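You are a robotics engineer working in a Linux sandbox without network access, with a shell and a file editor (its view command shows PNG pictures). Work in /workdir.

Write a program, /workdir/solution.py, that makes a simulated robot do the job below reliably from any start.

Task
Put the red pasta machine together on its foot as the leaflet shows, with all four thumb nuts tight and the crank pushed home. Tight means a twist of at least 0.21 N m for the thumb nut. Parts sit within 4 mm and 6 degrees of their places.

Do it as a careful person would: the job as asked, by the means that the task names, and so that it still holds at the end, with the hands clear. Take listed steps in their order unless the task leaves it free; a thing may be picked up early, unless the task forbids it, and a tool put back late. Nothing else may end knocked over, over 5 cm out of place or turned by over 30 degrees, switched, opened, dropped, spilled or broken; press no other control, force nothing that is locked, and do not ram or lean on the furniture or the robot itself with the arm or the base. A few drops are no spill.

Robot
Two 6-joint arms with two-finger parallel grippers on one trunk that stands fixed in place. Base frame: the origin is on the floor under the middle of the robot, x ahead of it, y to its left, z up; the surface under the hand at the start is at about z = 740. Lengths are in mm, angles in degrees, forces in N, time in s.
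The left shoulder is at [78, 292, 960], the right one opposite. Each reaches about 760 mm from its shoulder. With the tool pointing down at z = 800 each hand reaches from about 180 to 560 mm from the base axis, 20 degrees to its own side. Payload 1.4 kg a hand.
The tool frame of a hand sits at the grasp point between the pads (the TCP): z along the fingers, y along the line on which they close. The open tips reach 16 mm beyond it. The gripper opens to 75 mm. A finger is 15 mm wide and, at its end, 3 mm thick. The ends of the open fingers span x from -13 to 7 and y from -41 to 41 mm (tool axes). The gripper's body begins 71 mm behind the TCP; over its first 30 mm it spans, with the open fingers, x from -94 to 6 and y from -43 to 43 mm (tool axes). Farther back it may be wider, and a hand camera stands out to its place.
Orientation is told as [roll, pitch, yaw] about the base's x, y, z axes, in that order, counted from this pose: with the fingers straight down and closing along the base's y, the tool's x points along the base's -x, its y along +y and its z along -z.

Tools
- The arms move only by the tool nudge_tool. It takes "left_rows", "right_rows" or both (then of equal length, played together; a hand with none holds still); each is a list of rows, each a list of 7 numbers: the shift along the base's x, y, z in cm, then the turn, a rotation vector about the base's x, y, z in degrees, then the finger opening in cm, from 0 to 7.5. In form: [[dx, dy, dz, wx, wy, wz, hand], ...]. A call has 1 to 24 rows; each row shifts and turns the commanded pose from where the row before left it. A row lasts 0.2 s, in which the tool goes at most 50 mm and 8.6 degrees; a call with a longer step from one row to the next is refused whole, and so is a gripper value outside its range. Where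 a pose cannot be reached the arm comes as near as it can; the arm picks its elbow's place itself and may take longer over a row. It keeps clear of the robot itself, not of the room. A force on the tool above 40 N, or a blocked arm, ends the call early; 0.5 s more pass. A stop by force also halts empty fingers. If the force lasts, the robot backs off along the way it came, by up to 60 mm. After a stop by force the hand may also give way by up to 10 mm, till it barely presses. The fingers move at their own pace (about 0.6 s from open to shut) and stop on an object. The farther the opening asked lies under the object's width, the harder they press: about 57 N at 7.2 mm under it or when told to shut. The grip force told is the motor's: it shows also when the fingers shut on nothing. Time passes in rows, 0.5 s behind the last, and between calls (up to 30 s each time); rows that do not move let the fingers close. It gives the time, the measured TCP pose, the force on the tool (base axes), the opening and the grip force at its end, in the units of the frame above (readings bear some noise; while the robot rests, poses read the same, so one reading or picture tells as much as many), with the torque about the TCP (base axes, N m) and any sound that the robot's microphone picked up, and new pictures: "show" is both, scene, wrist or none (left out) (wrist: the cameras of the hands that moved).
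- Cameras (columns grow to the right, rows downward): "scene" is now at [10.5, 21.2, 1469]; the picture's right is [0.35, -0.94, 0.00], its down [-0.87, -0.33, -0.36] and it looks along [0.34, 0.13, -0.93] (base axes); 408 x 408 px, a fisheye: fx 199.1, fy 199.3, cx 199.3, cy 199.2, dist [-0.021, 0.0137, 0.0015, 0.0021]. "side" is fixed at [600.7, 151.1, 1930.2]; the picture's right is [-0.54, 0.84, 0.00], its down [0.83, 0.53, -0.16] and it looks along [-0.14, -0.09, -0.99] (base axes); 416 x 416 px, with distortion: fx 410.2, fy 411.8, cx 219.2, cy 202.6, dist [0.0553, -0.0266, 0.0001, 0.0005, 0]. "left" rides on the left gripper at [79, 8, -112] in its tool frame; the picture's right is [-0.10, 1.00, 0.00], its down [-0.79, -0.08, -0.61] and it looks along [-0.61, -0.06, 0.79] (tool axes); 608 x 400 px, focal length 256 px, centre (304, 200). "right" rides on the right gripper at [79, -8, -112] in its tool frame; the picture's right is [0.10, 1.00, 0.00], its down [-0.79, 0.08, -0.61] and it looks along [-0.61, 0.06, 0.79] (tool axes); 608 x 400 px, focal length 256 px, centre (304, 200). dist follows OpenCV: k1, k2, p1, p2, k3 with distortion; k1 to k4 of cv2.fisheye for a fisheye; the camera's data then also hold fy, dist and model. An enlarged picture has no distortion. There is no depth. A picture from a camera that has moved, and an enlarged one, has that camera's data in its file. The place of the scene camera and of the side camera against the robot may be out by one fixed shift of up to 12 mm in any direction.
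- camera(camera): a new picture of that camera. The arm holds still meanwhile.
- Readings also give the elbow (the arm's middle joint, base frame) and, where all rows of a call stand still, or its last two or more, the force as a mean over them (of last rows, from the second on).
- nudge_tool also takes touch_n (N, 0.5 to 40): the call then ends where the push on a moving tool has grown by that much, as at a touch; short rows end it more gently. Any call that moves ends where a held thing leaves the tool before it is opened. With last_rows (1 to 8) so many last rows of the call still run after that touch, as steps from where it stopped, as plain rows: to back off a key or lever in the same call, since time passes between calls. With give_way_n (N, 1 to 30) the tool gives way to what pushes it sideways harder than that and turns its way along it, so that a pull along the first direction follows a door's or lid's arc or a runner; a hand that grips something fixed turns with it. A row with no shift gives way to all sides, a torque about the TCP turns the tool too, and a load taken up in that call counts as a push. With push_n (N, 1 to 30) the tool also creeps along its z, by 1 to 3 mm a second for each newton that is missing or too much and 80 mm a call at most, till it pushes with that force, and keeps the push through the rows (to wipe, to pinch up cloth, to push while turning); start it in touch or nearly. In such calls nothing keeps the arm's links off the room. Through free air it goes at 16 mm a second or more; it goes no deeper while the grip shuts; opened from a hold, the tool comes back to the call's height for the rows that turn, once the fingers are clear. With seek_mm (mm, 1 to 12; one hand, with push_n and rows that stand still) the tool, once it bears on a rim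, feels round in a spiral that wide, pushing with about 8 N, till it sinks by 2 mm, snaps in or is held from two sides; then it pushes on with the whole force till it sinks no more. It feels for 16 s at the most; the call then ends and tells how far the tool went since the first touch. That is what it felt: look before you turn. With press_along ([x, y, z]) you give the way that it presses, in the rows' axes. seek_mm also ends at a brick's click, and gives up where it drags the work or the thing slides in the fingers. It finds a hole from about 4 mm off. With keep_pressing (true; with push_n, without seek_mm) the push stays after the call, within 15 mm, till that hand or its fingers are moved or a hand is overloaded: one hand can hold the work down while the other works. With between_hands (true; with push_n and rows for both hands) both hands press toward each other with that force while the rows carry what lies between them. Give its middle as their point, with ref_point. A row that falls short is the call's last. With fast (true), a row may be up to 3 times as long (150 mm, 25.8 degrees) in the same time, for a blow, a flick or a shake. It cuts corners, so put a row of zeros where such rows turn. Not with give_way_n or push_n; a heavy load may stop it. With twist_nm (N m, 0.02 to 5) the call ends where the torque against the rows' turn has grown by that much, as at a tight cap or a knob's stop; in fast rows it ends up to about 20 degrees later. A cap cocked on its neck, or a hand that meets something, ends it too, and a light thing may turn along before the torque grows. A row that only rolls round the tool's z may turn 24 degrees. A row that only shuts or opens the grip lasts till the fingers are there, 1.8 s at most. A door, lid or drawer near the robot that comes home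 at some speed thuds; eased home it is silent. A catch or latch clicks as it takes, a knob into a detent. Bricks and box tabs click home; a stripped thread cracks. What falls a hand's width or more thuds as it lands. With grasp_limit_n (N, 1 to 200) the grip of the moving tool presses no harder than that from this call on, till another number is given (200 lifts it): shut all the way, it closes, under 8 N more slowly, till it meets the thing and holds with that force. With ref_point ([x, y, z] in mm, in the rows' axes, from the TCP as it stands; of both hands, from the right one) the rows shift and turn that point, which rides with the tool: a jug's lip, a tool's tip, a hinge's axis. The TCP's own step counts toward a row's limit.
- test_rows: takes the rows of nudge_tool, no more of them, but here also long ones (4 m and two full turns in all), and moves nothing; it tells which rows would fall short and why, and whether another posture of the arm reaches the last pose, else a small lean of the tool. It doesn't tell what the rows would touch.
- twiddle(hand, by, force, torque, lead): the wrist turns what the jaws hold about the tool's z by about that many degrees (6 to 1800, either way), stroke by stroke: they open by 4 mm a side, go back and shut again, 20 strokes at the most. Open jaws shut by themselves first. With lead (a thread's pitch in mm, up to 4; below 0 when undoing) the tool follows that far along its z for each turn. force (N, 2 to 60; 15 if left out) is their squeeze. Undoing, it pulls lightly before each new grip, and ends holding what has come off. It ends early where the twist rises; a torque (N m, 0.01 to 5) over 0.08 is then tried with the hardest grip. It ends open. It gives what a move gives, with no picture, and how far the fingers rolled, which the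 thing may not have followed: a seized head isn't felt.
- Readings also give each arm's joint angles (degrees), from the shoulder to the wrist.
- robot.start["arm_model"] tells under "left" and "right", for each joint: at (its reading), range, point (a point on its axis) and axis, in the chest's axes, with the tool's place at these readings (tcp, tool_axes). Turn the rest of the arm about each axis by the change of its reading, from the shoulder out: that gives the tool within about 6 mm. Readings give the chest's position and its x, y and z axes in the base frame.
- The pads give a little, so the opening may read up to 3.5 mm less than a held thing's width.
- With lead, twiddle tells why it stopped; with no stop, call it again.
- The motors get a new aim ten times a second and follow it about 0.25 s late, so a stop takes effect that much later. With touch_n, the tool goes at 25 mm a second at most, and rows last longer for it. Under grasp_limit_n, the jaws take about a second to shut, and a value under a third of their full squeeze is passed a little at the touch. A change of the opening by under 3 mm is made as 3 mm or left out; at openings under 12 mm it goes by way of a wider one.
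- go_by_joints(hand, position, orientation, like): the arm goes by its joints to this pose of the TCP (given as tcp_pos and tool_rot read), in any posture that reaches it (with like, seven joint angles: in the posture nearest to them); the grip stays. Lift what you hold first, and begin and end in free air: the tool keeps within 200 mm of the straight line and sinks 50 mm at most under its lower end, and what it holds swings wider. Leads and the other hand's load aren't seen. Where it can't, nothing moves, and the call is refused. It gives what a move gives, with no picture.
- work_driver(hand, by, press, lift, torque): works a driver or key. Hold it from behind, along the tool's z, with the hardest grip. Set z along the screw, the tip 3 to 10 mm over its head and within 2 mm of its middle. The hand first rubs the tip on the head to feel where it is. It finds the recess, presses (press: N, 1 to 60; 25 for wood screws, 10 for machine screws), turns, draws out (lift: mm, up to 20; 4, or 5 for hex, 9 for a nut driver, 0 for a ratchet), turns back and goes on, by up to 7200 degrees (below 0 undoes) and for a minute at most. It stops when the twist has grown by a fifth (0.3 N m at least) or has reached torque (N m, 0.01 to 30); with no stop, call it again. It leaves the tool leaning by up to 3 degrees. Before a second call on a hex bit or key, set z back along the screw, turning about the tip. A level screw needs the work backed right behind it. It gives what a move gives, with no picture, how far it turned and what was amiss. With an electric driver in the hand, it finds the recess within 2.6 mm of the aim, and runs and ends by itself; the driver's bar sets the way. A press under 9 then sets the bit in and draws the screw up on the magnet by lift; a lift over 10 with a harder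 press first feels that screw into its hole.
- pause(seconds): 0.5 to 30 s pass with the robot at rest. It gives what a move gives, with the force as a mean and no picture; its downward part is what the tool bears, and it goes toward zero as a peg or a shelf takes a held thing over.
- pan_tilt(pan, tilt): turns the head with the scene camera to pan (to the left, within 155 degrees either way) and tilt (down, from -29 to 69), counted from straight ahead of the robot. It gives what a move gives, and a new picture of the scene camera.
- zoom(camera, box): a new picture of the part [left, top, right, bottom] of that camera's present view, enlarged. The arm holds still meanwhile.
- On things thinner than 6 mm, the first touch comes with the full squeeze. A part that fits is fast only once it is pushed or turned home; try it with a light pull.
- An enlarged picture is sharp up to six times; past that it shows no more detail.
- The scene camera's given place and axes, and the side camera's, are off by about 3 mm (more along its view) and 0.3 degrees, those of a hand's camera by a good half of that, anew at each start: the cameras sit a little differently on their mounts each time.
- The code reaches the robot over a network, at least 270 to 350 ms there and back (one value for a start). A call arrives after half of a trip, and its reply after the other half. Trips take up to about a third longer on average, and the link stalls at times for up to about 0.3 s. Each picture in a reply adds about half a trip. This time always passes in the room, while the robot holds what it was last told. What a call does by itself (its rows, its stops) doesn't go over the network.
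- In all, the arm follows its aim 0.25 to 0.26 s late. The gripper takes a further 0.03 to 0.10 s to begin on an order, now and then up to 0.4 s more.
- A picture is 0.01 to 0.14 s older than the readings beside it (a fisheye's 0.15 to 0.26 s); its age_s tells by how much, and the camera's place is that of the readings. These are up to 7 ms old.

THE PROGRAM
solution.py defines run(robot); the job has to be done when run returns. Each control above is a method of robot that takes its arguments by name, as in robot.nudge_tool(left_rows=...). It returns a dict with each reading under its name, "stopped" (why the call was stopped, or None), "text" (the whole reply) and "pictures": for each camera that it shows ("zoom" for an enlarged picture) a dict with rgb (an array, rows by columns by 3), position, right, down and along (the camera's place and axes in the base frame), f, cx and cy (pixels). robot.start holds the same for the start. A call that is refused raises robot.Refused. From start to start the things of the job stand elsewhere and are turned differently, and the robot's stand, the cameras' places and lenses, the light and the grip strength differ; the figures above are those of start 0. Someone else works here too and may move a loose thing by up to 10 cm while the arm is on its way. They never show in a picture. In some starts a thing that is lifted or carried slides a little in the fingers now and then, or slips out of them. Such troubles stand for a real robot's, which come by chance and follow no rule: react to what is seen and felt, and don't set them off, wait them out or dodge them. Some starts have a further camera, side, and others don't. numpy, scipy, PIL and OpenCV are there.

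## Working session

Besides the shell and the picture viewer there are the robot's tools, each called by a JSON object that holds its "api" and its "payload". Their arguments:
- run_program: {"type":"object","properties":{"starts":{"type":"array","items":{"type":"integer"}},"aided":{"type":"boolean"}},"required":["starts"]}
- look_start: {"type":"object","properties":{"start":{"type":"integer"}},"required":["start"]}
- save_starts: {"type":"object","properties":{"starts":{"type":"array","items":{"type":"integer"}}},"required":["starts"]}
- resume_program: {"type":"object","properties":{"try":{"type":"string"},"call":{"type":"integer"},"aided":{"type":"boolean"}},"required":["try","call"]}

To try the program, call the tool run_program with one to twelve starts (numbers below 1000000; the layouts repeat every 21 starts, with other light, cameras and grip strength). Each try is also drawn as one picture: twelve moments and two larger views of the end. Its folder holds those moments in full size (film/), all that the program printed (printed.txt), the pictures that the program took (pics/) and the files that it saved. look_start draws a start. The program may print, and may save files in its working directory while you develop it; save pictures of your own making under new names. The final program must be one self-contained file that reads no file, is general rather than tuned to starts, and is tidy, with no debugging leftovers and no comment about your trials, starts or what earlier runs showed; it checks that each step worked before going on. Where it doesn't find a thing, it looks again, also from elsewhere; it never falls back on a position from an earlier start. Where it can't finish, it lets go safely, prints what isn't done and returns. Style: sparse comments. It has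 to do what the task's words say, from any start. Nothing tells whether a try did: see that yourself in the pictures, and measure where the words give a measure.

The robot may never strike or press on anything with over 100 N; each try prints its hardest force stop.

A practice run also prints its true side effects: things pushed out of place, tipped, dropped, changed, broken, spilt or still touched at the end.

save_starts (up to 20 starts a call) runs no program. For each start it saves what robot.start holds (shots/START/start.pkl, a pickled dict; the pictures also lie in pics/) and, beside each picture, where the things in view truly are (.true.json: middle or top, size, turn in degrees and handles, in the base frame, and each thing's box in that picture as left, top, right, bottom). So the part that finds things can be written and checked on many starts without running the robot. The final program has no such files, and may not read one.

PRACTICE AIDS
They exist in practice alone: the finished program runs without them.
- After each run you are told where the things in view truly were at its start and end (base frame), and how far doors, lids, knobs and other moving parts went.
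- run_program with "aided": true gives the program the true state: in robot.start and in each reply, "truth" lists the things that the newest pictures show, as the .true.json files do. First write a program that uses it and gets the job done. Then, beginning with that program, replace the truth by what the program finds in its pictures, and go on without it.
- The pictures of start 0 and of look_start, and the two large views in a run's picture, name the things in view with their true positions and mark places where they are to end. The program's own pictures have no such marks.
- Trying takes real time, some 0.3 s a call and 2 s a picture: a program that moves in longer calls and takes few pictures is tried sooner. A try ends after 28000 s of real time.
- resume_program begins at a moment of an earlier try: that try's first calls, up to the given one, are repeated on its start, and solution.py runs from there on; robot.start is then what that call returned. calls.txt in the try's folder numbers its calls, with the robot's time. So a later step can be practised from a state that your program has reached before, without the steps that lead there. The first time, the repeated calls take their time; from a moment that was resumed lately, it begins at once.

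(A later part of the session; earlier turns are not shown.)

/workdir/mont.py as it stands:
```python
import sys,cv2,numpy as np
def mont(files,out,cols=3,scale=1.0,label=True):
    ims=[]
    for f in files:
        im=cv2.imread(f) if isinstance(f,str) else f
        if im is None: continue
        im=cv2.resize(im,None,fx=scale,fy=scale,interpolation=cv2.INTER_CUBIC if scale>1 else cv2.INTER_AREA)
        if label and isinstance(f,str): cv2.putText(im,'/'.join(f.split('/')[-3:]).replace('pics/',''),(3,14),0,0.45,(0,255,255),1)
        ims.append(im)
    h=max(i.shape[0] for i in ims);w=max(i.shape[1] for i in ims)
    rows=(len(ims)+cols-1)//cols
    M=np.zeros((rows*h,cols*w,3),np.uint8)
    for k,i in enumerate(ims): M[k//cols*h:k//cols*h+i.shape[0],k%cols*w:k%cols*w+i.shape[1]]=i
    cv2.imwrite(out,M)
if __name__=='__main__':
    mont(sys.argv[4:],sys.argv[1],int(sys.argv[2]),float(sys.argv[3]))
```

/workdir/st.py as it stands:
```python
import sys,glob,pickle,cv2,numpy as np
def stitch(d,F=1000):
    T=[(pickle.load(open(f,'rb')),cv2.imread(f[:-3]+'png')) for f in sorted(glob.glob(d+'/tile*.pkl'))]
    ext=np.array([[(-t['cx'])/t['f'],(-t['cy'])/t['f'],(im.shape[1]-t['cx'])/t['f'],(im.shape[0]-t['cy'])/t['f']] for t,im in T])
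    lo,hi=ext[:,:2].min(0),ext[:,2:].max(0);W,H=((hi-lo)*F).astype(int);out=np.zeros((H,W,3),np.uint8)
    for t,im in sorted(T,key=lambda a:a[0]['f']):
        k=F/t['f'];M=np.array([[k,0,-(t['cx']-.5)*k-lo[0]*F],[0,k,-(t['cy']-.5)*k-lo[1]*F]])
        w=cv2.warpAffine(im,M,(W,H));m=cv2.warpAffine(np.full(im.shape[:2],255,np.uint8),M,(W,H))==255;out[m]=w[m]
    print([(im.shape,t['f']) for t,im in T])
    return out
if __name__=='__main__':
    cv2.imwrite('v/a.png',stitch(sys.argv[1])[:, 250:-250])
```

{"api": "run_program", "payload": {"starts": [0,2,5,6,7,8,9,10,11,12,13,14]}}

```text
start 0: the program ran to its end; ended at 61 s after 31 calls; force stops 0; side effects: none; picture: runs/010_start0/film.png
truly, at the start (base frame, mm): dial side frame middle [530.0, 374.0, 771.0], turned 106.0 degrees; crank side frame middle [599.0, -124.0, 771.0], turned -90.0 degrees; dough chute middle [318.0, 35.0, 758.0], turned 91.0 degrees; scraper middle [477.0, -108.0, 755.0], turned 89.0 degrees; steel roller middle [350.0, -161.0, 760.0], turned -91.0 degrees; yoke middle [501.0, 477.0, 760.0], turned 2.0 degrees; scraper middle [628.0, -379.0, 747.0], turned -163.0 degrees; steel roller middle [403.0, -162.0, 760.0], turned -91.0 degrees; yoke middle [295.0, 255.0, 760.0], turned -1.0 degrees; brass bearing middle [573.0, 527.0, 755.0], turned -40.0 degrees; brass bearing middle [434.0, 491.0, 755.0], turned -103.0 degrees; brass bearing middle [325.0, 382.0, 755.0], turned 50.0 degrees; brass bearing middle [508.0, 282.0, 755.0], turned -43.0 degrees; hopper middle [387.0, 239.0, 758.0], turned -110.0 degrees; crank middle [406.0, -336.0, 750.0], turned -108.0 degrees; thumb nut middle [632.0, 75.0, 748.0], turned -105.0 degrees
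truly, at the end (base frame, mm): dial side frame middle [530.0, 374.0, 771.0], turned 106.0 degrees; crank side frame middle [599.0, -124.0, 771.0], turned -90.0 degrees; dough chute middle [318.0, 35.0, 758.0], turned 91.0 degrees; scraper middle [477.0, -108.0, 755.0], turned 89.0 degrees; steel roller middle [350.0, -161.0, 760.0], turned -91.0 degrees; yoke middle [501.0, 477.0, 760.0], turned 2.0 degrees; scraper middle [628.0, -379.0, 747.0], turned -163.0 degrees; steel roller middle [403.0, -162.0, 760.0], turned -91.0 degrees; yoke middle [295.0, 255.0, 760.0], turned -1.0 degrees; brass bearing middle [573.0, 527.0, 755.0], turned -40.0 degrees; brass bearing middle [434.0, 491.0, 755.0], turned -103.0 degrees; brass bearing middle [325.0, 382.0, 755.0], turned 50.0 degrees; brass bearing middle [508.0, 282.0, 755.0], turned -43.0 degrees; hopper middle [387.0, 239.0, 758.0], turned -110.0 degrees; crank middle [406.0, -336.0, 750.0], turned -108.0 degrees; thumb nut middle [632.0, 75.0, 748.0], turned -105.0 degrees

start 2: the program ran to its end; ended at 26 s after 17 calls; force stops 0; side effects: none; picture: runs/010_start2/film.png
truly, at the start (base frame, mm): dial side frame middle [504.0, 65.0, 771.0], turned -137.0 degrees; crank side frame middle [683.0, -541.0, 771.0], turned 62.0 degrees; dough chute middle [369.0, -78.0, 758.0], turned -103.0 degrees; scraper middle [736.0, -225.0, 747.0], turned -144.0 degrees; steel roller middle [318.0, -445.0, 760.0], turned -74.0 degrees; yoke middle [566.0, 344.0, 760.0], turned 61.0 degrees; scraper middle [476.0, -209.0, 747.0], turned -180.0 degrees; steel roller middle [388.0, -350.0, 760.0], turned -90.0 degrees; yoke middle [402.0, 430.0, 760.0], turned -86.0 degrees; brass bearing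 middle [594.0, 95.0, 755.0], turned 95.0 degrees; brass bearing middle [442.0, 263.0, 755.0], turned -93.0 degrees; brass bearing middle [571.0, 278.0, 755.0], turned -98.0 degrees; brass bearing middle [417.0, 42.0, 755.0], turned -128.0 degrees; hopper middle [328.0, 132.0, 758.0], turned 77.0 degrees; crank middle [515.0, -572.0, 750.0], turned -56.0 degrees; thumb nut middle [593.0, -395.0, 748.0], turned 173.0 degrees
truly, at the end (base frame, mm): dial side frame middle [504.0, 65.0, 771.0], turned -137.0 degrees; crank side frame middle [683.0, -541.0, 771.0], turned 62.0 degrees; dough chute middle [369.0, -78.0, 758.0], turned -103.0 degrees; scraper middle [736.0, -225.0, 747.0], turned -144.0 degrees; steel roller middle [318.0, -445.0, 760.0], turned -74.0 degrees; yoke middle [566.0, 344.0, 760.0], turned 61.0 degrees; scraper middle [476.0, -209.0, 747.0], turned -180.0 degrees; steel roller middle [388.0, -350.0, 760.0], turned -90.0 degrees; yoke middle [402.0, 430.0, 760.0], turned -86.0 degrees; brass bearing middle [594.0, 95.0, 755.0], turned 95.0 degrees; brass bearing middle [442.0, 263.0, 755.0], turned -93.0 degrees; brass bearing middle [571.0, 278.0, 755.0], turned -98.0 degrees; brass bearing middle [417.0, 42.0, 755.0], turned -128.0 degrees; hopper middle [328.0, 132.0, 758.0], turned 77.0 degrees; crank middle [515.0, -572.0, 750.0], turned -56.0 degrees; thumb nut middle [593.0, -395.0, 748.0], turned 173.0 degrees

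start 5: the program ran to its end; ended at 26 s after 17 calls; force stops 0; side effects: none; picture: runs/010_start5/film.png
truly, at the start (base frame, mm): dial side frame middle [720.0, -44.0, 771.0], turned -121.0 degrees; crank side frame middle [542.0, -499.0, 771.0], turned 4.0 degrees; dough chute middle [350.0, -2.0, 758.0], turned 14.0 degrees; scraper middle [746.0, -167.0, 747.0], turned -48.0 degrees; steel roller middle [305.0, -204.0, 752.0], turned -95.0 degrees; yoke middle [520.0, 216.0, 760.0], turned -25.0 degrees; scraper middle [537.0, -195.0, 754.0], turned 159.0 degrees; steel roller middle [411.0, -232.0, 760.0], turned -96.0 degrees; yoke middle [337.0, 187.0, 760.0], turned 173.0 degrees; brass bearing middle [504.0, 499.0, 755.0], turned 14.0 degrees; brass bearing middle [585.0, 117.0, 755.0], turned -174.0 degrees; brass bearing middle [578.0, 320.0, 755.0], turned 129.0 degrees; brass bearing middle [432.0, 326.0, 755.0], turned -100.0 degrees; hopper middle [417.0, 199.0, 758.0], turned 79.0 degrees; crank middle [451.0, -425.0, 750.0], turned -103.0 degrees; thumb nut middle [695.0, -319.0, 748.0], turned -46.0 degrees
truly, at the end (base frame, mm): dial side frame middle [720.0, -44.0, 771.0], turned -121.0 degrees; crank side frame middle [542.0, -499.0, 771.0], turned 4.0 degrees; dough chute middle [350.0, -2.0, 758.0], turned 14.0 degrees; scraper middle [746.0, -167.0, 747.0], turned -48.0 degrees; steel roller middle [305.0, -204.0, 752.0], turned -95.0 degrees; yoke middle [520.0, 216.0, 760.0], turned -25.0 degrees; scraper middle [537.0, -195.0, 754.0], turned 159.0 degrees; steel roller middle [411.0, -232.0, 760.0], turned -96.0 degrees; yoke middle [337.0, 187.0, 760.0], turned 173.0 degrees; brass bearing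 middle [504.0, 499.0, 755.0], turned 14.0 degrees; brass bearing middle [585.0, 117.0, 755.0], turned -174.0 degrees; brass bearing middle [578.0, 320.0, 755.0], turned 129.0 degrees; brass bearing middle [432.0, 326.0, 755.0], turned -100.0 degrees; hopper middle [417.0, 199.0, 758.0], turned 79.0 degrees; crank middle [451.0, -425.0, 750.0], turned -103.0 degrees; thumb nut middle [695.0, -319.0, 748.0], turned -46.0 degrees

start 6: the program ran to its end; ended at 25 s after 17 calls; force stops 0; side effects: none; picture: runs/010_start6/film.png
truly, at the start (base frame, mm): dial side frame middle [524.0, 119.0, 771.0], turned 172.0 degrees; crank side frame middle [687.0, -300.0, 771.0], turned -95.0 degrees; dough chute middle [356.0, -1.0, 758.0], turned 83.0 degrees; scraper middle [700.0, -177.0, 747.0], turned -93.0 degrees; steel roller middle [328.0, -281.0, 760.0], turned -88.0 degrees; yoke middle [532.0, 239.0, 760.0], turned -108.0 degrees; scraper middle [519.0, -247.0, 747.0], turned 90.0 degrees; steel roller middle [381.0, -279.0, 760.0], turned -88.0 degrees; yoke middle [496.0, 483.0, 760.0], turned 90.0 degrees; brass bearing middle [352.0, 155.0, 755.0], turned -83.0 degrees; brass bearing middle [472.0, 382.0, 755.0], turned -154.0 degrees; brass bearing middle [335.0, 306.0, 755.0], turned 140.0 degrees; brass bearing middle [546.0, 306.0, 755.0], turned 12.0 degrees; hopper middle [415.0, 200.0, 758.0], turned -87.0 degrees; crank middle [442.0, -514.0, 750.0], turned -104.0 degrees; thumb nut middle [629.0, -212.0, 748.0], turned -3.0 degrees
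truly, at the end (base frame, mm): dial side frame middle [524.0, 119.0, 771.0], turned 172.0 degrees; crank side frame middle [687.0, -300.0, 771.0], turned -95.0 degrees; dough chute middle [356.0, -1.0, 758.0], turned 83.0 degrees; scraper middle [700.0, -177.0, 747.0], turned -93.0 degrees; steel roller middle [328.0, -281.0, 760.0], turned -88.0 degrees; yoke middle [532.0, 239.0, 760.0], turned -108.0 degrees; scraper middle [519.0, -247.0, 747.0], turned 90.0 degrees; steel roller middle [381.0, -279.0, 760.0], turned -88.0 degrees; yoke middle [496.0, 483.0, 760.0], turned 90.0 degrees; brass bearing middle [352.0, 155.0, 755.0], turned -83.0 degrees; brass bearing middle [472.0, 382.0, 755.0], turned -154.0 degrees; brass bearing middle [335.0, 306.0, 755.0], turned 140.0 degrees; brass bearing middle [546.0, 306.0, 755.0], turned 12.0 degrees; hopper middle [415.0, 200.0, 758.0], turned -87.0 degrees; crank middle [442.0, -514.0, 750.0], turned -104.0 degrees; thumb nut middle [629.0, -212.0, 748.0], turned -3.0 degrees

start 7: the program ran to its end; ended at 60 s after 31 calls; force stops 0; side effects: none; picture: runs/010_start7/film.png
truly, at the start (base frame, mm): dial side frame middle [407.0, 163.0, 771.0], turned -104.0 degrees; crank side frame middle [683.0, -232.0, 771.0], turned 70.0 degrees; dough chute middle [352.0, -56.0, 758.0], turned -8.0 degrees; scraper middle [644.0, -127.0, 747.0], turned 178.0 degrees; steel roller middle [319.0, -261.0, 760.0], turned -91.0 degrees; yoke middle [495.0, 499.0, 760.0], turned -47.0 degrees; scraper middle [643.0, -389.0, 747.0], turned -90.0 degrees; steel roller middle [468.0, -277.0, 760.0], turned -16.0 degrees; yoke middle [538.0, 168.0, 760.0], turned 62.0 degrees; brass bearing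 middle [513.0, 267.0, 755.0], turned -53.0 degrees; brass bearing middle [568.0, 414.0, 755.0], turned 145.0 degrees; brass bearing middle [472.0, 286.0, 755.0], turned 0.0 degrees; brass bearing middle [560.0, 355.0, 755.0], turned -134.0 degrees; hopper middle [376.0, 323.0, 758.0], turned -88.0 degrees; crank middle [407.0, -445.0, 750.0], turned -88.0 degrees; thumb nut middle [743.0, -43.0, 748.0], turned 61.0 degrees
truly, at the end (base frame, mm): dial side frame middle [407.0, 163.0, 771.0], turned -104.0 degrees; crank side frame middle [683.0, -232.0, 771.0], turned 70.0 degrees; dough chute middle [352.0, -56.0, 758.0], turned -8.0 degrees; scraper middle [644.0, -127.0, 747.0], turned 178.0 degrees; steel roller middle [319.0, -261.0, 760.0], turned -91.0 degrees; yoke middle [495.0, 499.0, 760.0], turned -47.0 degrees; scraper middle [643.0, -389.0, 747.0], turned -90.0 degrees; steel roller middle [468.0, -277.0, 760.0], turned -16.0 degrees; yoke middle [538.0, 168.0, 760.0], turned 62.0 degrees; brass bearing middle [513.0, 267.0, 755.0], turned -53.0 degrees; brass bearing middle [568.0, 414.0, 755.0], turned 145.0 degrees; brass bearing middle [472.0, 286.0, 755.0], turned 0.0 degrees; brass bearing middle [560.0, 355.0, 755.0], turned -134.0 degrees; hopper middle [376.0, 323.0, 758.0], turned -88.0 degrees; crank middle [407.0, -445.0, 750.0], turned -88.0 degrees; thumb nut middle [743.0, -43.0, 748.0], turned 61.0 degrees

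start 8: the program ran to its end; ended at 25 s after 17 calls; force stops 0; side effects: none; picture: runs/010_start8/film.png
truly, at the start (base frame, mm): dial side frame middle [474.0, 198.0, 771.0], turned -116.0 degrees; crank side frame middle [716.0, -306.0, 771.0], turned 63.0 degrees; dough chute middle [402.0, 18.0, 758.0], turned 89.0 degrees; scraper middle [425.0, -270.0, 755.0], turned -89.0 degrees; steel roller middle [325.0, -271.0, 760.0], turned -89.0 degrees; yoke middle [359.0, 397.0, 760.0], turned -179.0 degrees; scraper middle [462.0, -269.0, 755.0], turned -89.0 degrees; steel roller middle [699.0, -153.0, 752.0], turned -6.0 degrees; yoke middle [537.0, 327.0, 760.0], turned 82.0 degrees; brass bearing middle [560.0, 124.0, 755.0], turned 21.0 degrees; brass bearing middle [529.0, 415.0, 755.0], turned -151.0 degrees; brass bearing middle [530.0, 473.0, 755.0], turned 144.0 degrees; brass bearing middle [591.0, 475.0, 755.0], turned 123.0 degrees; hopper middle [347.0, 210.0, 758.0], turned -79.0 degrees; crank middle [511.0, -441.0, 750.0], turned -98.0 degrees; thumb nut middle [622.0, 6.0, 748.0], turned 29.0 degrees
truly, at the end (base frame, mm): dial side frame middle [474.0, 198.0, 771.0], turned -116.0 degrees; crank side frame middle [716.0, -306.0, 771.0], turned 63.0 degrees; dough chute middle [402.0, 18.0, 758.0], turned 89.0 degrees; scraper middle [425.0, -270.0, 755.0], turned -89.0 degrees; steel roller middle [325.0, -271.0, 760.0], turned -89.0 degrees; yoke middle [359.0, 397.0, 760.0], turned -179.0 degrees; scraper middle [462.0, -269.0, 755.0], turned -89.0 degrees; steel roller middle [699.0, -153.0, 752.0], turned -6.0 degrees; yoke middle [537.0, 327.0, 760.0], turned 82.0 degrees; brass bearing middle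 [560.0, 124.0, 755.0], turned 21.0 degrees; brass bearing middle [529.0, 415.0, 755.0], turned -151.0 degrees; brass bearing middle [530.0, 473.0, 755.0], turned 144.0 degrees; brass bearing middle [591.0, 475.0, 755.0], turned 123.0 degrees; hopper middle [347.0, 210.0, 758.0], turned -79.0 degrees; crank middle [511.0, -441.0, 750.0], turned -98.0 degrees; thumb nut middle [622.0, 6.0, 748.0], turned 29.0 degrees

start 9: the program ran to its end; ended at 26 s after 17 calls; force stops 0; side effects: none; picture: runs/010_start9/film.png
truly, at the start (base frame, mm): dial side frame middle [530.0, 46.0, 771.0], turned 104.0 degrees; crank side frame middle [546.0, -459.0, 771.0], turned -177.0 degrees; dough chute middle [353.0, -87.0, 758.0], turned 1.0 degrees; scraper middle [642.0, -153.0, 747.0], turned -74.0 degrees; steel roller middle [330.0, -455.0, 757.0], turned 82.0 degrees; yoke middle [549.0, 147.0, 760.0], turned -96.0 degrees; scraper middle [470.0, -311.0, 755.0], turned -91.0 degrees; steel roller middle [386.0, -309.0, 760.0], turned -91.0 degrees; yoke middle [317.0, 104.0, 760.0], turned -30.0 degrees; brass bearing middle [547.0, 267.0, 755.0], turned -93.0 degrees; brass bearing middle [524.0, 233.0, 755.0], turned -177.0 degrees; brass bearing middle [317.0, 11.0, 755.0], turned -55.0 degrees; brass bearing middle [577.0, 366.0, 755.0], turned 141.0 degrees; hopper middle [447.0, 217.0, 758.0], turned -91.0 degrees; crank middle [462.0, -508.0, 750.0], turned -79.0 degrees; thumb nut middle [538.0, -254.0, 748.0], turned -47.0 degrees
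truly, at the end (base frame, mm): dial side frame middle [530.0, 46.0, 771.0], turned 104.0 degrees; crank side frame middle [546.0, -459.0, 771.0], turned -177.0 degrees; dough chute middle [353.0, -87.0, 758.0], turned 1.0 degrees; scraper middle [642.0, -153.0, 747.0], turned -74.0 degrees; steel roller middle [330.0, -455.0, 757.0], turned 82.0 degrees; yoke middle [549.0, 147.0, 760.0], turned -96.0 degrees; scraper middle [470.0, -311.0, 755.0], turned -91.0 degrees; steel roller middle [386.0, -309.0, 760.0], turned -91.0 degrees; yoke middle [317.0, 104.0, 760.0], turned -30.0 degrees; brass bearing middle [547.0, 267.0, 755.0], turned -93.0 degrees; brass bearing middle [524.0, 233.0, 755.0], turned -177.0 degrees; brass bearing middle [317.0, 11.0, 755.0], turned -55.0 degrees; brass bearing middle [577.0, 366.0, 755.0], turned 141.0 degrees; hopper middle [447.0, 217.0, 758.0], turned -91.0 degrees; crank middle [462.0, -508.0, 750.0], turned -79.0 degrees; thumb nut middle [538.0, -254.0, 748.0], turned -47.0 degrees

start 10: the program ran to its end; ended at 26 s after 17 calls; force stops 0; side effects: none; picture: runs/010_start10/film.png
truly, at the start (base frame, mm): dial side frame middle [536.0, 135.0, 771.0], turned -94.0 degrees; crank side frame middle [596.0, -511.0, 771.0], turned -120.0 degrees; dough chute middle [674.0, -149.0, 758.0], turned 123.0 degrees; scraper middle [544.0, -274.0, 747.0], turned 110.0 degrees; steel roller middle [335.0, -300.0, 760.0], turned -90.0 degrees; yoke middle [559.0, 199.0, 760.0], turned -99.0 degrees; scraper middle [342.0, -132.0, 747.0], turned -137.0 degrees; steel roller middle [388.0, -300.0, 760.0], turned -90.0 degrees; yoke middle [343.0, 321.0, 760.0], turned 104.0 degrees; brass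 bearing middle [482.0, 477.0, 755.0], turned 116.0 degrees; brass bearing middle [603.0, 271.0, 755.0], turned 99.0 degrees; brass bearing middle [479.0, 317.0, 755.0], turned 126.0 degrees; brass bearing middle [525.0, 284.0, 755.0], turned 61.0 degrees; hopper middle [370.0, 166.0, 758.0], turned -55.0 degrees; crank middle [470.0, -496.0, 750.0], turned -84.0 degrees; thumb nut middle [613.0, -259.0, 748.0], turned 86.0 degrees
truly, at the end (base frame, mm): dial side frame middle [536.0, 135.0, 771.0], turned -94.0 degrees; crank side frame middle [596.0, -511.0, 771.0], turned -120.0 degrees; dough chute middle [674.0, -149.0, 758.0], turned 123.0 degrees; scraper middle [544.0, -274.0, 747.0], turned 110.0 degrees; steel roller middle [335.0, -300.0, 760.0], turned -90.0 degrees; yoke middle [559.0, 199.0, 760.0], turned -99.0 degrees; scraper middle [342.0, -132.0, 747.0], turned -137.0 degrees; steel roller middle [388.0, -300.0, 760.0], turned -90.0 degrees; yoke middle [343.0, 321.0, 760.0], turned 104.0 degrees; brass bearing middle [482.0, 477.0, 755.0], turned 116.0 degrees; brass bearing middle [603.0, 271.0, 755.0], turned 99.0 degrees; brass bearing middle [479.0, 317.0, 755.0], turned 126.0 degrees; brass bearing middle [525.0, 284.0, 755.0], turned 61.0 degrees; hopper middle [370.0, 166.0, 758.0], turned -55.0 degrees; crank middle [470.0, -496.0, 750.0], turned -84.0 degrees; thumb nut middle [613.0, -259.0, 748.0], turned 86.0 degrees

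start 11: the program ran to its end; ended at 26 s after 17 calls; force stops 0; side effects: none; picture: runs/010_start11/film.png
truly, at the start (base frame, mm): dial side frame middle [546.0, 189.0, 771.0], turned -80.0 degrees; crank side frame middle [597.0, -156.0, 771.0], turned 97.0 degrees; dough chute middle [359.0, 28.0, 758.0], turned -113.0 degrees; scraper middle [427.0, -259.0, 755.0], turned -87.0 degrees; steel roller middle [327.0, -264.0, 760.0], turned -87.0 degrees; yoke middle [314.0, 280.0, 760.0], turned -11.0 degrees; scraper middle [602.0, -358.0, 747.0], turned -56.0 degrees; steel roller middle [380.0, -261.0, 760.0], turned -87.0 degrees; yoke middle [594.0, 527.0, 760.0], turned 77.0 degrees; brass bearing middle [574.0, 299.0, 755.0], turned 25.0 degrees; brass bearing middle [416.0, 491.0, 755.0], turned -2.0 degrees; brass bearing middle [411.0, 202.0, 755.0], turned -86.0 degrees; hopper middle [433.0, 363.0, 758.0], turned -88.0 degrees; crank middle [476.0, -460.0, 750.0], turned -112.0 degrees; thumb nut middle [393.0, -98.0, 748.0], turned -10.0 degrees; thumb nut middle [743.0, -452.0, 748.0], turned -133.0 degrees
truly, at the end (base frame, mm): dial side frame middle [546.0, 189.0, 771.0], turned -80.0 degrees; crank side frame middle [597.0, -156.0, 771.0], turned 97.0 degrees; dough chute middle [359.0, 28.0, 758.0], turned -113.0 degrees; scraper middle [427.0, -259.0, 755.0], turned -87.0 degrees; steel roller middle [327.0, -264.0, 760.0], turned -87.0 degrees; yoke middle [314.0, 280.0, 760.0], turned -11.0 degrees; scraper middle [602.0, -358.0, 747.0], turned -56.0 degrees; steel roller middle [380.0, -261.0, 760.0], turned -87.0 degrees; yoke middle [594.0, 527.0, 760.0], turned 77.0 degrees; brass bearing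 middle [574.0, 299.0, 755.0], turned 25.0 degrees; brass bearing middle [416.0, 491.0, 755.0], turned -2.0 degrees; brass bearing middle [411.0, 202.0, 755.0], turned -86.0 degrees; hopper middle [433.0, 363.0, 758.0], turned -88.0 degrees; crank middle [476.0, -460.0, 750.0], turned -112.0 degrees; thumb nut middle [393.0, -98.0, 748.0], turned -10.0 degrees; thumb nut middle [743.0, -452.0, 748.0], turned -133.0 degrees

start 12: the program ran to its end; ended at 27 s after 17 calls; force stops 0; side effects: none; picture: runs/010_start12/film.png
truly, at the start (base frame, mm): dial side frame middle [503.0, 174.0, 771.0], turned 95.0 degrees; crank side frame middle [564.0, -430.0, 771.0], turned -157.0 degrees; dough chute middle [377.0, 50.0, 758.0], turned -112.0 degrees; scraper middle [709.0, -140.0, 747.0], turned 165.0 degrees; steel roller middle [342.0, -328.0, 760.0], turned 87.0 degrees; yoke middle [555.0, 492.0, 760.0], turned -64.0 degrees; scraper middle [466.0, -201.0, 755.0], turned -82.0 degrees; steel roller middle [383.0, -213.0, 760.0], turned -82.0 degrees; yoke middle [558.0, 317.0, 760.0], turned -95.0 degrees; brass bearing middle [604.0, 193.0, 755.0], turned -22.0 degrees; brass bearing middle [567.0, 401.0, 755.0], turned -177.0 degrees; brass bearing middle [399.0, 217.0, 755.0], turned 8.0 degrees; brass bearing middle [391.0, 506.0, 755.0], turned 138.0 degrees; hopper middle [403.0, 348.0, 758.0], turned -94.0 degrees; crank middle [444.0, -381.0, 750.0], turned -90.0 degrees; thumb nut middle [704.0, 20.0, 748.0], turned -141.0 degrees
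truly, at the end (base frame, mm): dial side frame middle [503.0, 174.0, 771.0], turned 95.0 degrees; crank side frame middle [564.0, -430.0, 771.0], turned -157.0 degrees; dough chute middle [377.0, 50.0, 758.0], turned -112.0 degrees; scraper middle [709.0, -140.0, 747.0], turned 165.0 degrees; steel roller middle [342.0, -328.0, 760.0], turned 87.0 degrees; yoke middle [555.0, 492.0, 760.0], turned -64.0 degrees; scraper middle [466.0, -201.0, 755.0], turned -82.0 degrees; steel roller middle [383.0, -213.0, 760.0], turned -82.0 degrees; yoke middle [558.0, 317.0, 760.0], turned -95.0 degrees; brass bearing middle [604.0, 193.0, 755.0], turned -22.0 degrees; brass bearing middle [567.0, 401.0, 755.0], turned -177.0 degrees; brass bearing middle [399.0, 217.0, 755.0], turned 8.0 degrees; brass bearing middle [391.0, 506.0, 755.0], turned 138.0 degrees; hopper middle [403.0, 348.0, 758.0], turned -94.0 degrees; crank middle [444.0, -381.0, 750.0], turned -90.0 degrees; thumb nut middle [704.0, 20.0, 748.0], turned -141.0 degrees

start 13: the program ran to its end; ended at 26 s after 17 calls; force stops 0; side effects: none; picture: runs/010_start13/film.png
truly, at the start (base frame, mm): dial side frame middle [517.0, 290.0, 771.0], turned -60.0 degrees; crank side frame middle [695.0, -206.0, 771.0], turned 178.0 degrees; dough chute middle [386.0, 119.0, 758.0], turned -83.0 degrees; scraper middle [641.0, -64.0, 747.0], turned -125.0 degrees; steel roller middle [311.0, -162.0, 760.0], turned -93.0 degrees; yoke middle [458.0, 604.0, 760.0], turned -53.0 degrees; scraper middle [497.0, -203.0, 753.0], turned -8.0 degrees; steel roller middle [364.0, -165.0, 760.0], turned -93.0 degrees; yoke middle [641.0, 576.0, 760.0], turned -79.0 degrees; brass bearing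 middle [399.0, 472.0, 755.0], turned -94.0 degrees; brass bearing middle [443.0, 379.0, 755.0], turned -48.0 degrees; brass bearing middle [300.0, 137.0, 755.0], turned -36.0 degrees; brass bearing middle [417.0, 343.0, 755.0], turned 93.0 degrees; hopper middle [323.0, 354.0, 758.0], turned 85.0 degrees; crank middle [431.0, -355.0, 750.0], turned -83.0 degrees; thumb nut middle [675.0, -336.0, 748.0], turned -56.0 degrees
truly, at the end (base frame, mm): dial side frame middle [517.0, 290.0, 771.0], turned -60.0 degrees; crank side frame middle [695.0, -206.0, 771.0], turned 178.0 degrees; dough chute middle [386.0, 119.0, 758.0], turned -83.0 degrees; scraper middle [641.0, -64.0, 747.0], turned -125.0 degrees; steel roller middle [311.0, -162.0, 760.0], turned -93.0 degrees; yoke middle [458.0, 604.0, 760.0], turned -53.0 degrees; scraper middle [497.0, -203.0, 753.0], turned -8.0 degrees; steel roller middle [364.0, -165.0, 760.0], turned -93.0 degrees; yoke middle [641.0, 576.0, 760.0], turned -79.0 degrees; brass bearing middle [399.0, 472.0, 755.0], turned -94.0 degrees; brass bearing middle [443.0, 379.0, 755.0], turned -48.0 degrees; brass bearing middle [300.0, 137.0, 755.0], turned -36.0 degrees; brass bearing middle [417.0, 343.0, 755.0], turned 93.0 degrees; hopper middle [323.0, 354.0, 758.0], turned 85.0 degrees; crank middle [431.0, -355.0, 750.0], turned -83.0 degrees; thumb nut middle [675.0, -336.0, 748.0], turned -56.0 degrees

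start 14: the program ran to its end; ended at 63 s after 31 calls; force stops 0; side effects: none; picture: runs/010_start14/film.png
truly, at the start (base frame, mm): dial side frame middle [592.0, 88.0, 771.0], turned -170.0 degrees; crank side frame middle [692.0, -248.0, 771.0], turned -177.0 degrees; dough chute middle [354.0, -126.0, 758.0], turned 102.0 degrees; scraper middle [422.0, -334.0, 755.0], turned -83.0 degrees; steel roller middle [323.0, -345.0, 760.0], turned -83.0 degrees; yoke middle [545.0, 380.0, 760.0], turned -110.0 degrees; scraper middle [569.0, -298.0, 747.0], turned 96.0 degrees; steel roller middle [376.0, -339.0, 760.0], turned -83.0 degrees; yoke middle [520.0, 224.0, 760.0], turned -9.0 degrees; brass bearing middle [493.0, 312.0, 755.0], turned -1.0 degrees; brass bearing middle [391.0, 295.0, 755.0], turned 107.0 degrees; brass bearing middle [577.0, 221.0, 755.0], turned 57.0 degrees; brass bearing middle [323.0, 363.0, 755.0], turned 92.0 degrees; hopper middle [380.0, 69.0, 758.0], turned 161.0 degrees; crank middle [459.0, -519.0, 750.0], turned -103.0 degrees; thumb nut middle [661.0, -355.0, 748.0], turned -135.0 degrees
truly, at the end (base frame, mm): dial side frame middle [592.0, 88.0, 771.0], turned -170.0 degrees; crank side frame middle [692.0, -248.0, 771.0], turned -177.0 degrees; dough chute middle [354.0, -126.0, 758.0], turned 102.0 degrees; scraper middle [422.0, -334.0, 755.0], turned -83.0 degrees; steel roller middle [323.0, -345.0, 760.0], turned -83.0 degrees; yoke middle [545.0, 380.0, 760.0], turned -110.0 degrees; scraper middle [569.0, -298.0, 747.0], turned 96.0 degrees; steel roller middle [376.0, -339.0, 760.0], turned -83.0 degrees; yoke middle [520.0, 224.0, 760.0], turned -9.0 degrees; brass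 bearing middle [493.0, 312.0, 755.0], turned -1.0 degrees; brass bearing middle [391.0, 295.0, 755.0], turned 107.0 degrees; brass bearing middle [577.0, 221.0, 755.0], turned 57.0 degrees; brass bearing middle [323.0, 363.0, 755.0], turned 92.0 degrees; hopper middle [380.0, 69.0, 758.0], turned 161.0 degrees; crank middle [459.0, -519.0, 750.0], turned -103.0 degrees; thumb nut middle [661.0, -355.0, 748.0], turned -135.0 degrees
```

{"api": "run_program", "payload": {"starts": [15,16,17,18,20]}}

```text
start 15: the program ran to its end; ended at 25 s after 17 calls; force stops 0; side effects: none; picture: runs/011_start15/film.png
truly, at the start (base frame, mm): dial side frame middle [349.0, 215.0, 771.0], turned 14.0 degrees; crank side frame middle [734.0, -20.0, 771.0], turned -60.0 degrees; dough chute middle [342.0, 26.0, 758.0], turned 118.0 degrees; scraper middle [674.0, -247.0, 747.0], turned 171.0 degrees; steel roller middle [322.0, -257.0, 760.0], turned -94.0 degrees; yoke middle [535.0, 357.0, 760.0], turned 26.0 degrees; scraper middle [536.0, -297.0, 752.0], turned 5.0 degrees; steel roller middle [375.0, -261.0, 760.0], turned -94.0 degrees; yoke middle [455.0, 512.0, 760.0], turned -85.0 degrees; brass bearing middle [460.0, 413.0, 755.0], turned 102.0 degrees; brass bearing middle [510.0, 451.0, 755.0], turned -131.0 degrees; brass bearing middle [369.0, 343.0, 755.0], turned -33.0 degrees; brass bearing middle [382.0, 385.0, 755.0], turned 120.0 degrees; hopper middle [499.0, 217.0, 758.0], turned -160.0 degrees; crank middle [371.0, -438.0, 750.0], turned -82.0 degrees; thumb nut middle [660.0, -105.0, 748.0], turned -152.0 degrees
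truly, at the end (base frame, mm): dial side frame middle [349.0, 215.0, 771.0], turned 14.0 degrees; crank side frame middle [734.0, -20.0, 771.0], turned -60.0 degrees; dough chute middle [342.0, 26.0, 758.0], turned 118.0 degrees; scraper middle [674.0, -247.0, 747.0], turned 171.0 degrees; steel roller middle [322.0, -257.0, 760.0], turned -94.0 degrees; yoke middle [535.0, 357.0, 760.0], turned 26.0 degrees; scraper middle [536.0, -297.0, 752.0], turned 5.0 degrees; steel roller middle [375.0, -261.0, 760.0], turned -94.0 degrees; yoke middle [455.0, 512.0, 760.0], turned -85.0 degrees; brass bearing middle [460.0, 413.0, 755.0], turned 102.0 degrees; brass bearing middle [510.0, 451.0, 755.0], turned -131.0 degrees; brass bearing middle [369.0, 343.0, 755.0], turned -33.0 degrees; brass bearing middle [382.0, 385.0, 755.0], turned 120.0 degrees; hopper middle [499.0, 217.0, 758.0], turned -160.0 degrees; crank middle [371.0, -438.0, 750.0], turned -82.0 degrees; thumb nut middle [660.0, -105.0, 748.0], turned -152.0 degrees

start 16: the program ran to its end; ended at 25 s after 17 calls; force stops 0; side effects: none; picture: runs/011_start16/film.png
truly, at the start (base frame, mm): dial side frame middle [661.0, 52.0, 771.0], turned -58.0 degrees; crank side frame middle [750.0, -93.0, 771.0], turned 47.0 degrees; dough chute middle [396.0, 105.0, 758.0], turned -87.0 degrees; scraper middle [326.0, 113.0, 747.0], turned -75.0 degrees; steel roller middle [354.0, -170.0, 760.0], turned -87.0 degrees; yoke middle [568.0, 262.0, 760.0], turned -3.0 degrees; scraper middle [560.0, -378.0, 747.0], turned 40.0 degrees; steel roller middle [407.0, -168.0, 760.0], turned -87.0 degrees; yoke middle [532.0, 566.0, 760.0], turned -110.0 degrees; brass bearing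 middle [554.0, 374.0, 755.0], turned -82.0 degrees; brass bearing middle [534.0, 425.0, 755.0], turned 178.0 degrees; brass bearing middle [469.0, 445.0, 755.0], turned -164.0 degrees; brass bearing middle [430.0, 530.0, 755.0], turned 94.0 degrees; hopper middle [421.0, 285.0, 758.0], turned -17.0 degrees; crank middle [410.0, -392.0, 750.0], turned -79.0 degrees; thumb nut middle [616.0, -33.0, 748.0], turned 50.0 degrees
truly, at the end (base frame, mm): dial side frame middle [661.0, 52.0, 771.0], turned -58.0 degrees; crank side frame middle [750.0, -93.0, 771.0], turned 47.0 degrees; dough chute middle [396.0, 105.0, 758.0], turned -87.0 degrees; scraper middle [326.0, 113.0, 747.0], turned -75.0 degrees; steel roller middle [354.0, -170.0, 760.0], turned -87.0 degrees; yoke middle [568.0, 262.0, 760.0], turned -3.0 degrees; scraper middle [560.0, -378.0, 747.0], turned 40.0 degrees; steel roller middle [407.0, -168.0, 760.0], turned -87.0 degrees; yoke middle [532.0, 566.0, 760.0], turned -110.0 degrees; brass bearing middle [554.0, 374.0, 755.0], turned -82.0 degrees; brass bearing middle [534.0, 425.0, 755.0], turned 178.0 degrees; brass bearing middle [469.0, 445.0, 755.0], turned -164.0 degrees; brass bearing middle [430.0, 530.0, 755.0], turned 94.0 degrees; hopper middle [421.0, 285.0, 758.0], turned -17.0 degrees; crank middle [410.0, -392.0, 750.0], turned -79.0 degrees; thumb nut middle [616.0, -33.0, 748.0], turned 50.0 degrees

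start 17: the program ran to its end; ended at 24 s after 17 calls; force stops 0; side effects: none; picture: runs/011_start17/film.png
truly, at the start (base frame, mm): dial side frame middle [716.0, 2.0, 771.0], turned -72.0 degrees; crank side frame middle [703.0, -228.0, 771.0], turned -92.0 degrees; dough chute middle [353.0, 110.0, 758.0], turned -77.0 degrees; scraper middle [370.0, -262.0, 755.0], turned 90.0 degrees; steel roller middle [293.0, -140.0, 752.0], turned -91.0 degrees; yoke middle [511.0, 217.0, 760.0], turned 112.0 degrees; scraper middle [688.0, -73.0, 747.0], turned 170.0 degrees; steel roller middle [403.0, -213.0, 760.0], turned -89.0 degrees; yoke middle [509.0, 337.0, 760.0], turned -4.0 degrees; brass bearing middle [435.0, 121.0, 755.0], turned -36.0 degrees; brass bearing middle [562.0, 143.0, 755.0], turned 81.0 degrees; brass bearing middle [461.0, 464.0, 755.0], turned 175.0 degrees; brass bearing middle [305.0, 245.0, 755.0], turned 115.0 degrees; hopper middle [394.0, 378.0, 758.0], turned 89.0 degrees; crank middle [369.0, -438.0, 750.0], turned -84.0 degrees; thumb nut middle [562.0, -401.0, 748.0], turned 145.0 degrees
truly, at the end (base frame, mm): dial side frame middle [716.0, 2.0, 771.0], turned -72.0 degrees; crank side frame middle [703.0, -228.0, 771.0], turned -92.0 degrees; dough chute middle [353.0, 110.0, 758.0], turned -77.0 degrees; scraper middle [370.0, -262.0, 755.0], turned 90.0 degrees; steel roller middle [293.0, -140.0, 752.0], turned -91.0 degrees; yoke middle [511.0, 217.0, 760.0], turned 112.0 degrees; scraper middle [688.0, -73.0, 747.0], turned 170.0 degrees; steel roller middle [403.0, -213.0, 760.0], turned -89.0 degrees; yoke middle [509.0, 337.0, 760.0], turned -4.0 degrees; brass bearing middle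 [435.0, 121.0, 755.0], turned -36.0 degrees; brass bearing middle [562.0, 143.0, 755.0], turned 81.0 degrees; brass bearing middle [461.0, 464.0, 755.0], turned 175.0 degrees; brass bearing middle [305.0, 245.0, 755.0], turned 115.0 degrees; hopper middle [394.0, 378.0, 758.0], turned 89.0 degrees; crank middle [369.0, -438.0, 750.0], turned -84.0 degrees; thumb nut middle [562.0, -401.0, 748.0], turned 145.0 degrees

start 18: the program ran to its end; ended at 25 s after 17 calls; force stops 0; side effects: none; picture: runs/011_start18/film.png
truly, at the start (base frame, mm): dial side frame middle [568.0, 171.0, 771.0], turned -166.0 degrees; crank side frame middle [737.0, -163.0, 771.0], turned 92.0 degrees; dough chute middle [371.0, 50.0, 758.0], turned -107.0 degrees; scraper middle [736.0, 0.0, 747.0], turned -76.0 degrees; steel roller middle [341.0, -262.0, 760.0], turned -87.0 degrees; yoke middle [505.0, 164.0, 760.0], turned -8.0 degrees; scraper middle [513.0, -274.0, 754.0], turned -165.0 degrees; steel roller middle [393.0, -259.0, 760.0], turned -87.0 degrees; yoke middle [410.0, 446.0, 760.0], turned 157.0 degrees; brass bearing middle [489.0, 348.0, 755.0], turned -64.0 degrees; brass bearing middle [555.0, 494.0, 755.0], turned -111.0 degrees; brass bearing middle [318.0, 178.0, 755.0], turned 79.0 degrees; brass bearing middle [525.0, 262.0, 755.0], turned -148.0 degrees; hopper middle [411.0, 252.0, 758.0], turned -79.0 degrees; crank middle [438.0, -442.0, 750.0], turned -60.0 degrees; thumb nut middle [631.0, -152.0, 748.0], turned 24.0 degrees
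truly, at the end (base frame, mm): dial side frame middle [568.0, 171.0, 771.0], turned -166.0 degrees; crank side frame middle [737.0, -163.0, 771.0], turned 92.0 degrees; dough chute middle [371.0, 50.0, 758.0], turned -107.0 degrees; scraper middle [736.0, 0.0, 747.0], turned -76.0 degrees; steel roller middle [341.0, -262.0, 760.0], turned -87.0 degrees; yoke middle [505.0, 164.0, 760.0], turned -8.0 degrees; scraper middle [513.0, -274.0, 754.0], turned -165.0 degrees; steel roller middle [393.0, -259.0, 760.0], turned -87.0 degrees; yoke middle [410.0, 446.0, 760.0], turned 157.0 degrees; brass bearing middle [489.0, 348.0, 755.0], turned -64.0 degrees; brass bearing middle [555.0, 494.0, 755.0], turned -111.0 degrees; brass bearing middle [318.0, 178.0, 755.0], turned 79.0 degrees; brass bearing middle [525.0, 262.0, 755.0], turned -148.0 degrees; hopper middle [411.0, 252.0, 758.0], turned -79.0 degrees; crank middle [438.0, -442.0, 750.0], turned -60.0 degrees; thumb nut middle [631.0, -152.0, 748.0], turned 24.0 degrees

start 20: the program ran to its end; ended at 26 s after 17 calls; force stops 0; side effects: none; picture: runs/011_start20/film.png
truly, at the start (base frame, mm): dial side frame middle [562.0, 214.0, 771.0], turned -82.0 degrees; crank side frame middle [625.0, 14.0, 771.0], turned 7.0 degrees; dough chute middle [363.0, 23.0, 758.0], turned -101.0 degrees; scraper middle [435.0, -200.0, 755.0], turned -90.0 degrees; steel roller middle [335.0, -200.0, 760.0], turned -90.0 degrees; yoke middle [511.0, 520.0, 760.0], turned -19.0 degrees; scraper middle [645.0, -82.0, 747.0], turned -168.0 degrees; steel roller middle [388.0, -200.0, 760.0], turned -90.0 degrees; yoke middle [323.0, 241.0, 760.0], turned -171.0 degrees; brass bearing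 middle [476.0, 401.0, 755.0], turned -71.0 degrees; brass bearing middle [602.0, 370.0, 755.0], turned 43.0 degrees; brass bearing middle [585.0, 442.0, 755.0], turned 105.0 degrees; brass bearing middle [350.0, 371.0, 755.0], turned -89.0 degrees; hopper middle [520.0, 308.0, 758.0], turned -178.0 degrees; crank middle [440.0, -401.0, 750.0], turned -91.0 degrees; thumb nut middle [531.0, -439.0, 748.0], turned -143.0 degrees
truly, at the end (base frame, mm): dial side frame middle [562.0, 214.0, 771.0], turned -82.0 degrees; crank side frame middle [625.0, 14.0, 771.0], turned 7.0 degrees; dough chute middle [363.0, 23.0, 758.0], turned -101.0 degrees; scraper middle [435.0, -200.0, 755.0], turned -90.0 degrees; steel roller middle [335.0, -200.0, 760.0], turned -90.0 degrees; yoke middle [511.0, 520.0, 760.0], turned -19.0 degrees; scraper middle [645.0, -82.0, 747.0], turned -168.0 degrees; steel roller middle [388.0, -200.0, 760.0], turned -90.0 degrees; yoke middle [323.0, 241.0, 760.0], turned -171.0 degrees; brass bearing middle [476.0, 401.0, 755.0], turned -71.0 degrees; brass bearing middle [602.0, 370.0, 755.0], turned 43.0 degrees; brass bearing middle [585.0, 442.0, 755.0], turned 105.0 degrees; brass bearing middle [350.0, 371.0, 755.0], turned -89.0 degrees; hopper middle [520.0, 308.0, 758.0], turned -178.0 degrees; crank middle [440.0, -401.0, 750.0], turned -91.0 degrees; thumb nut middle [531.0, -439.0, 748.0], turned -143.0 degrees
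```

```bash
cd /workdir; export OMP_NUM_THREADS=1; mkdir -p sv; for s in $(seq 0 20); do d=$(ls -d runs/009_start$s runs/010_start$s runs/011_start$s 2>/dev/null | tail -1); ln -sfn ../$d sv/$s; done; cat > t.py <<'E'
from st import *
from mont import mont
import io,contextlib
ims=[]
for s in range(21):
    with contextlib.redirect_stdout(io.StringIO()): im=stitch(f'sv/{s}',520)
    h,w=im.shape[:2];im=im[40:360,w//2-410:w//2+410].copy();cv2.putText(im,str(s),(5,30),0,1,(0,255,255),2);ims.append(im)
mont(ims[:8],'v/a.png',2);mont(ims[8:15],'v/b.png',2);mont(ims[15:],'v/c.png',2)
E
python t.py
```

```text
(no output)
```

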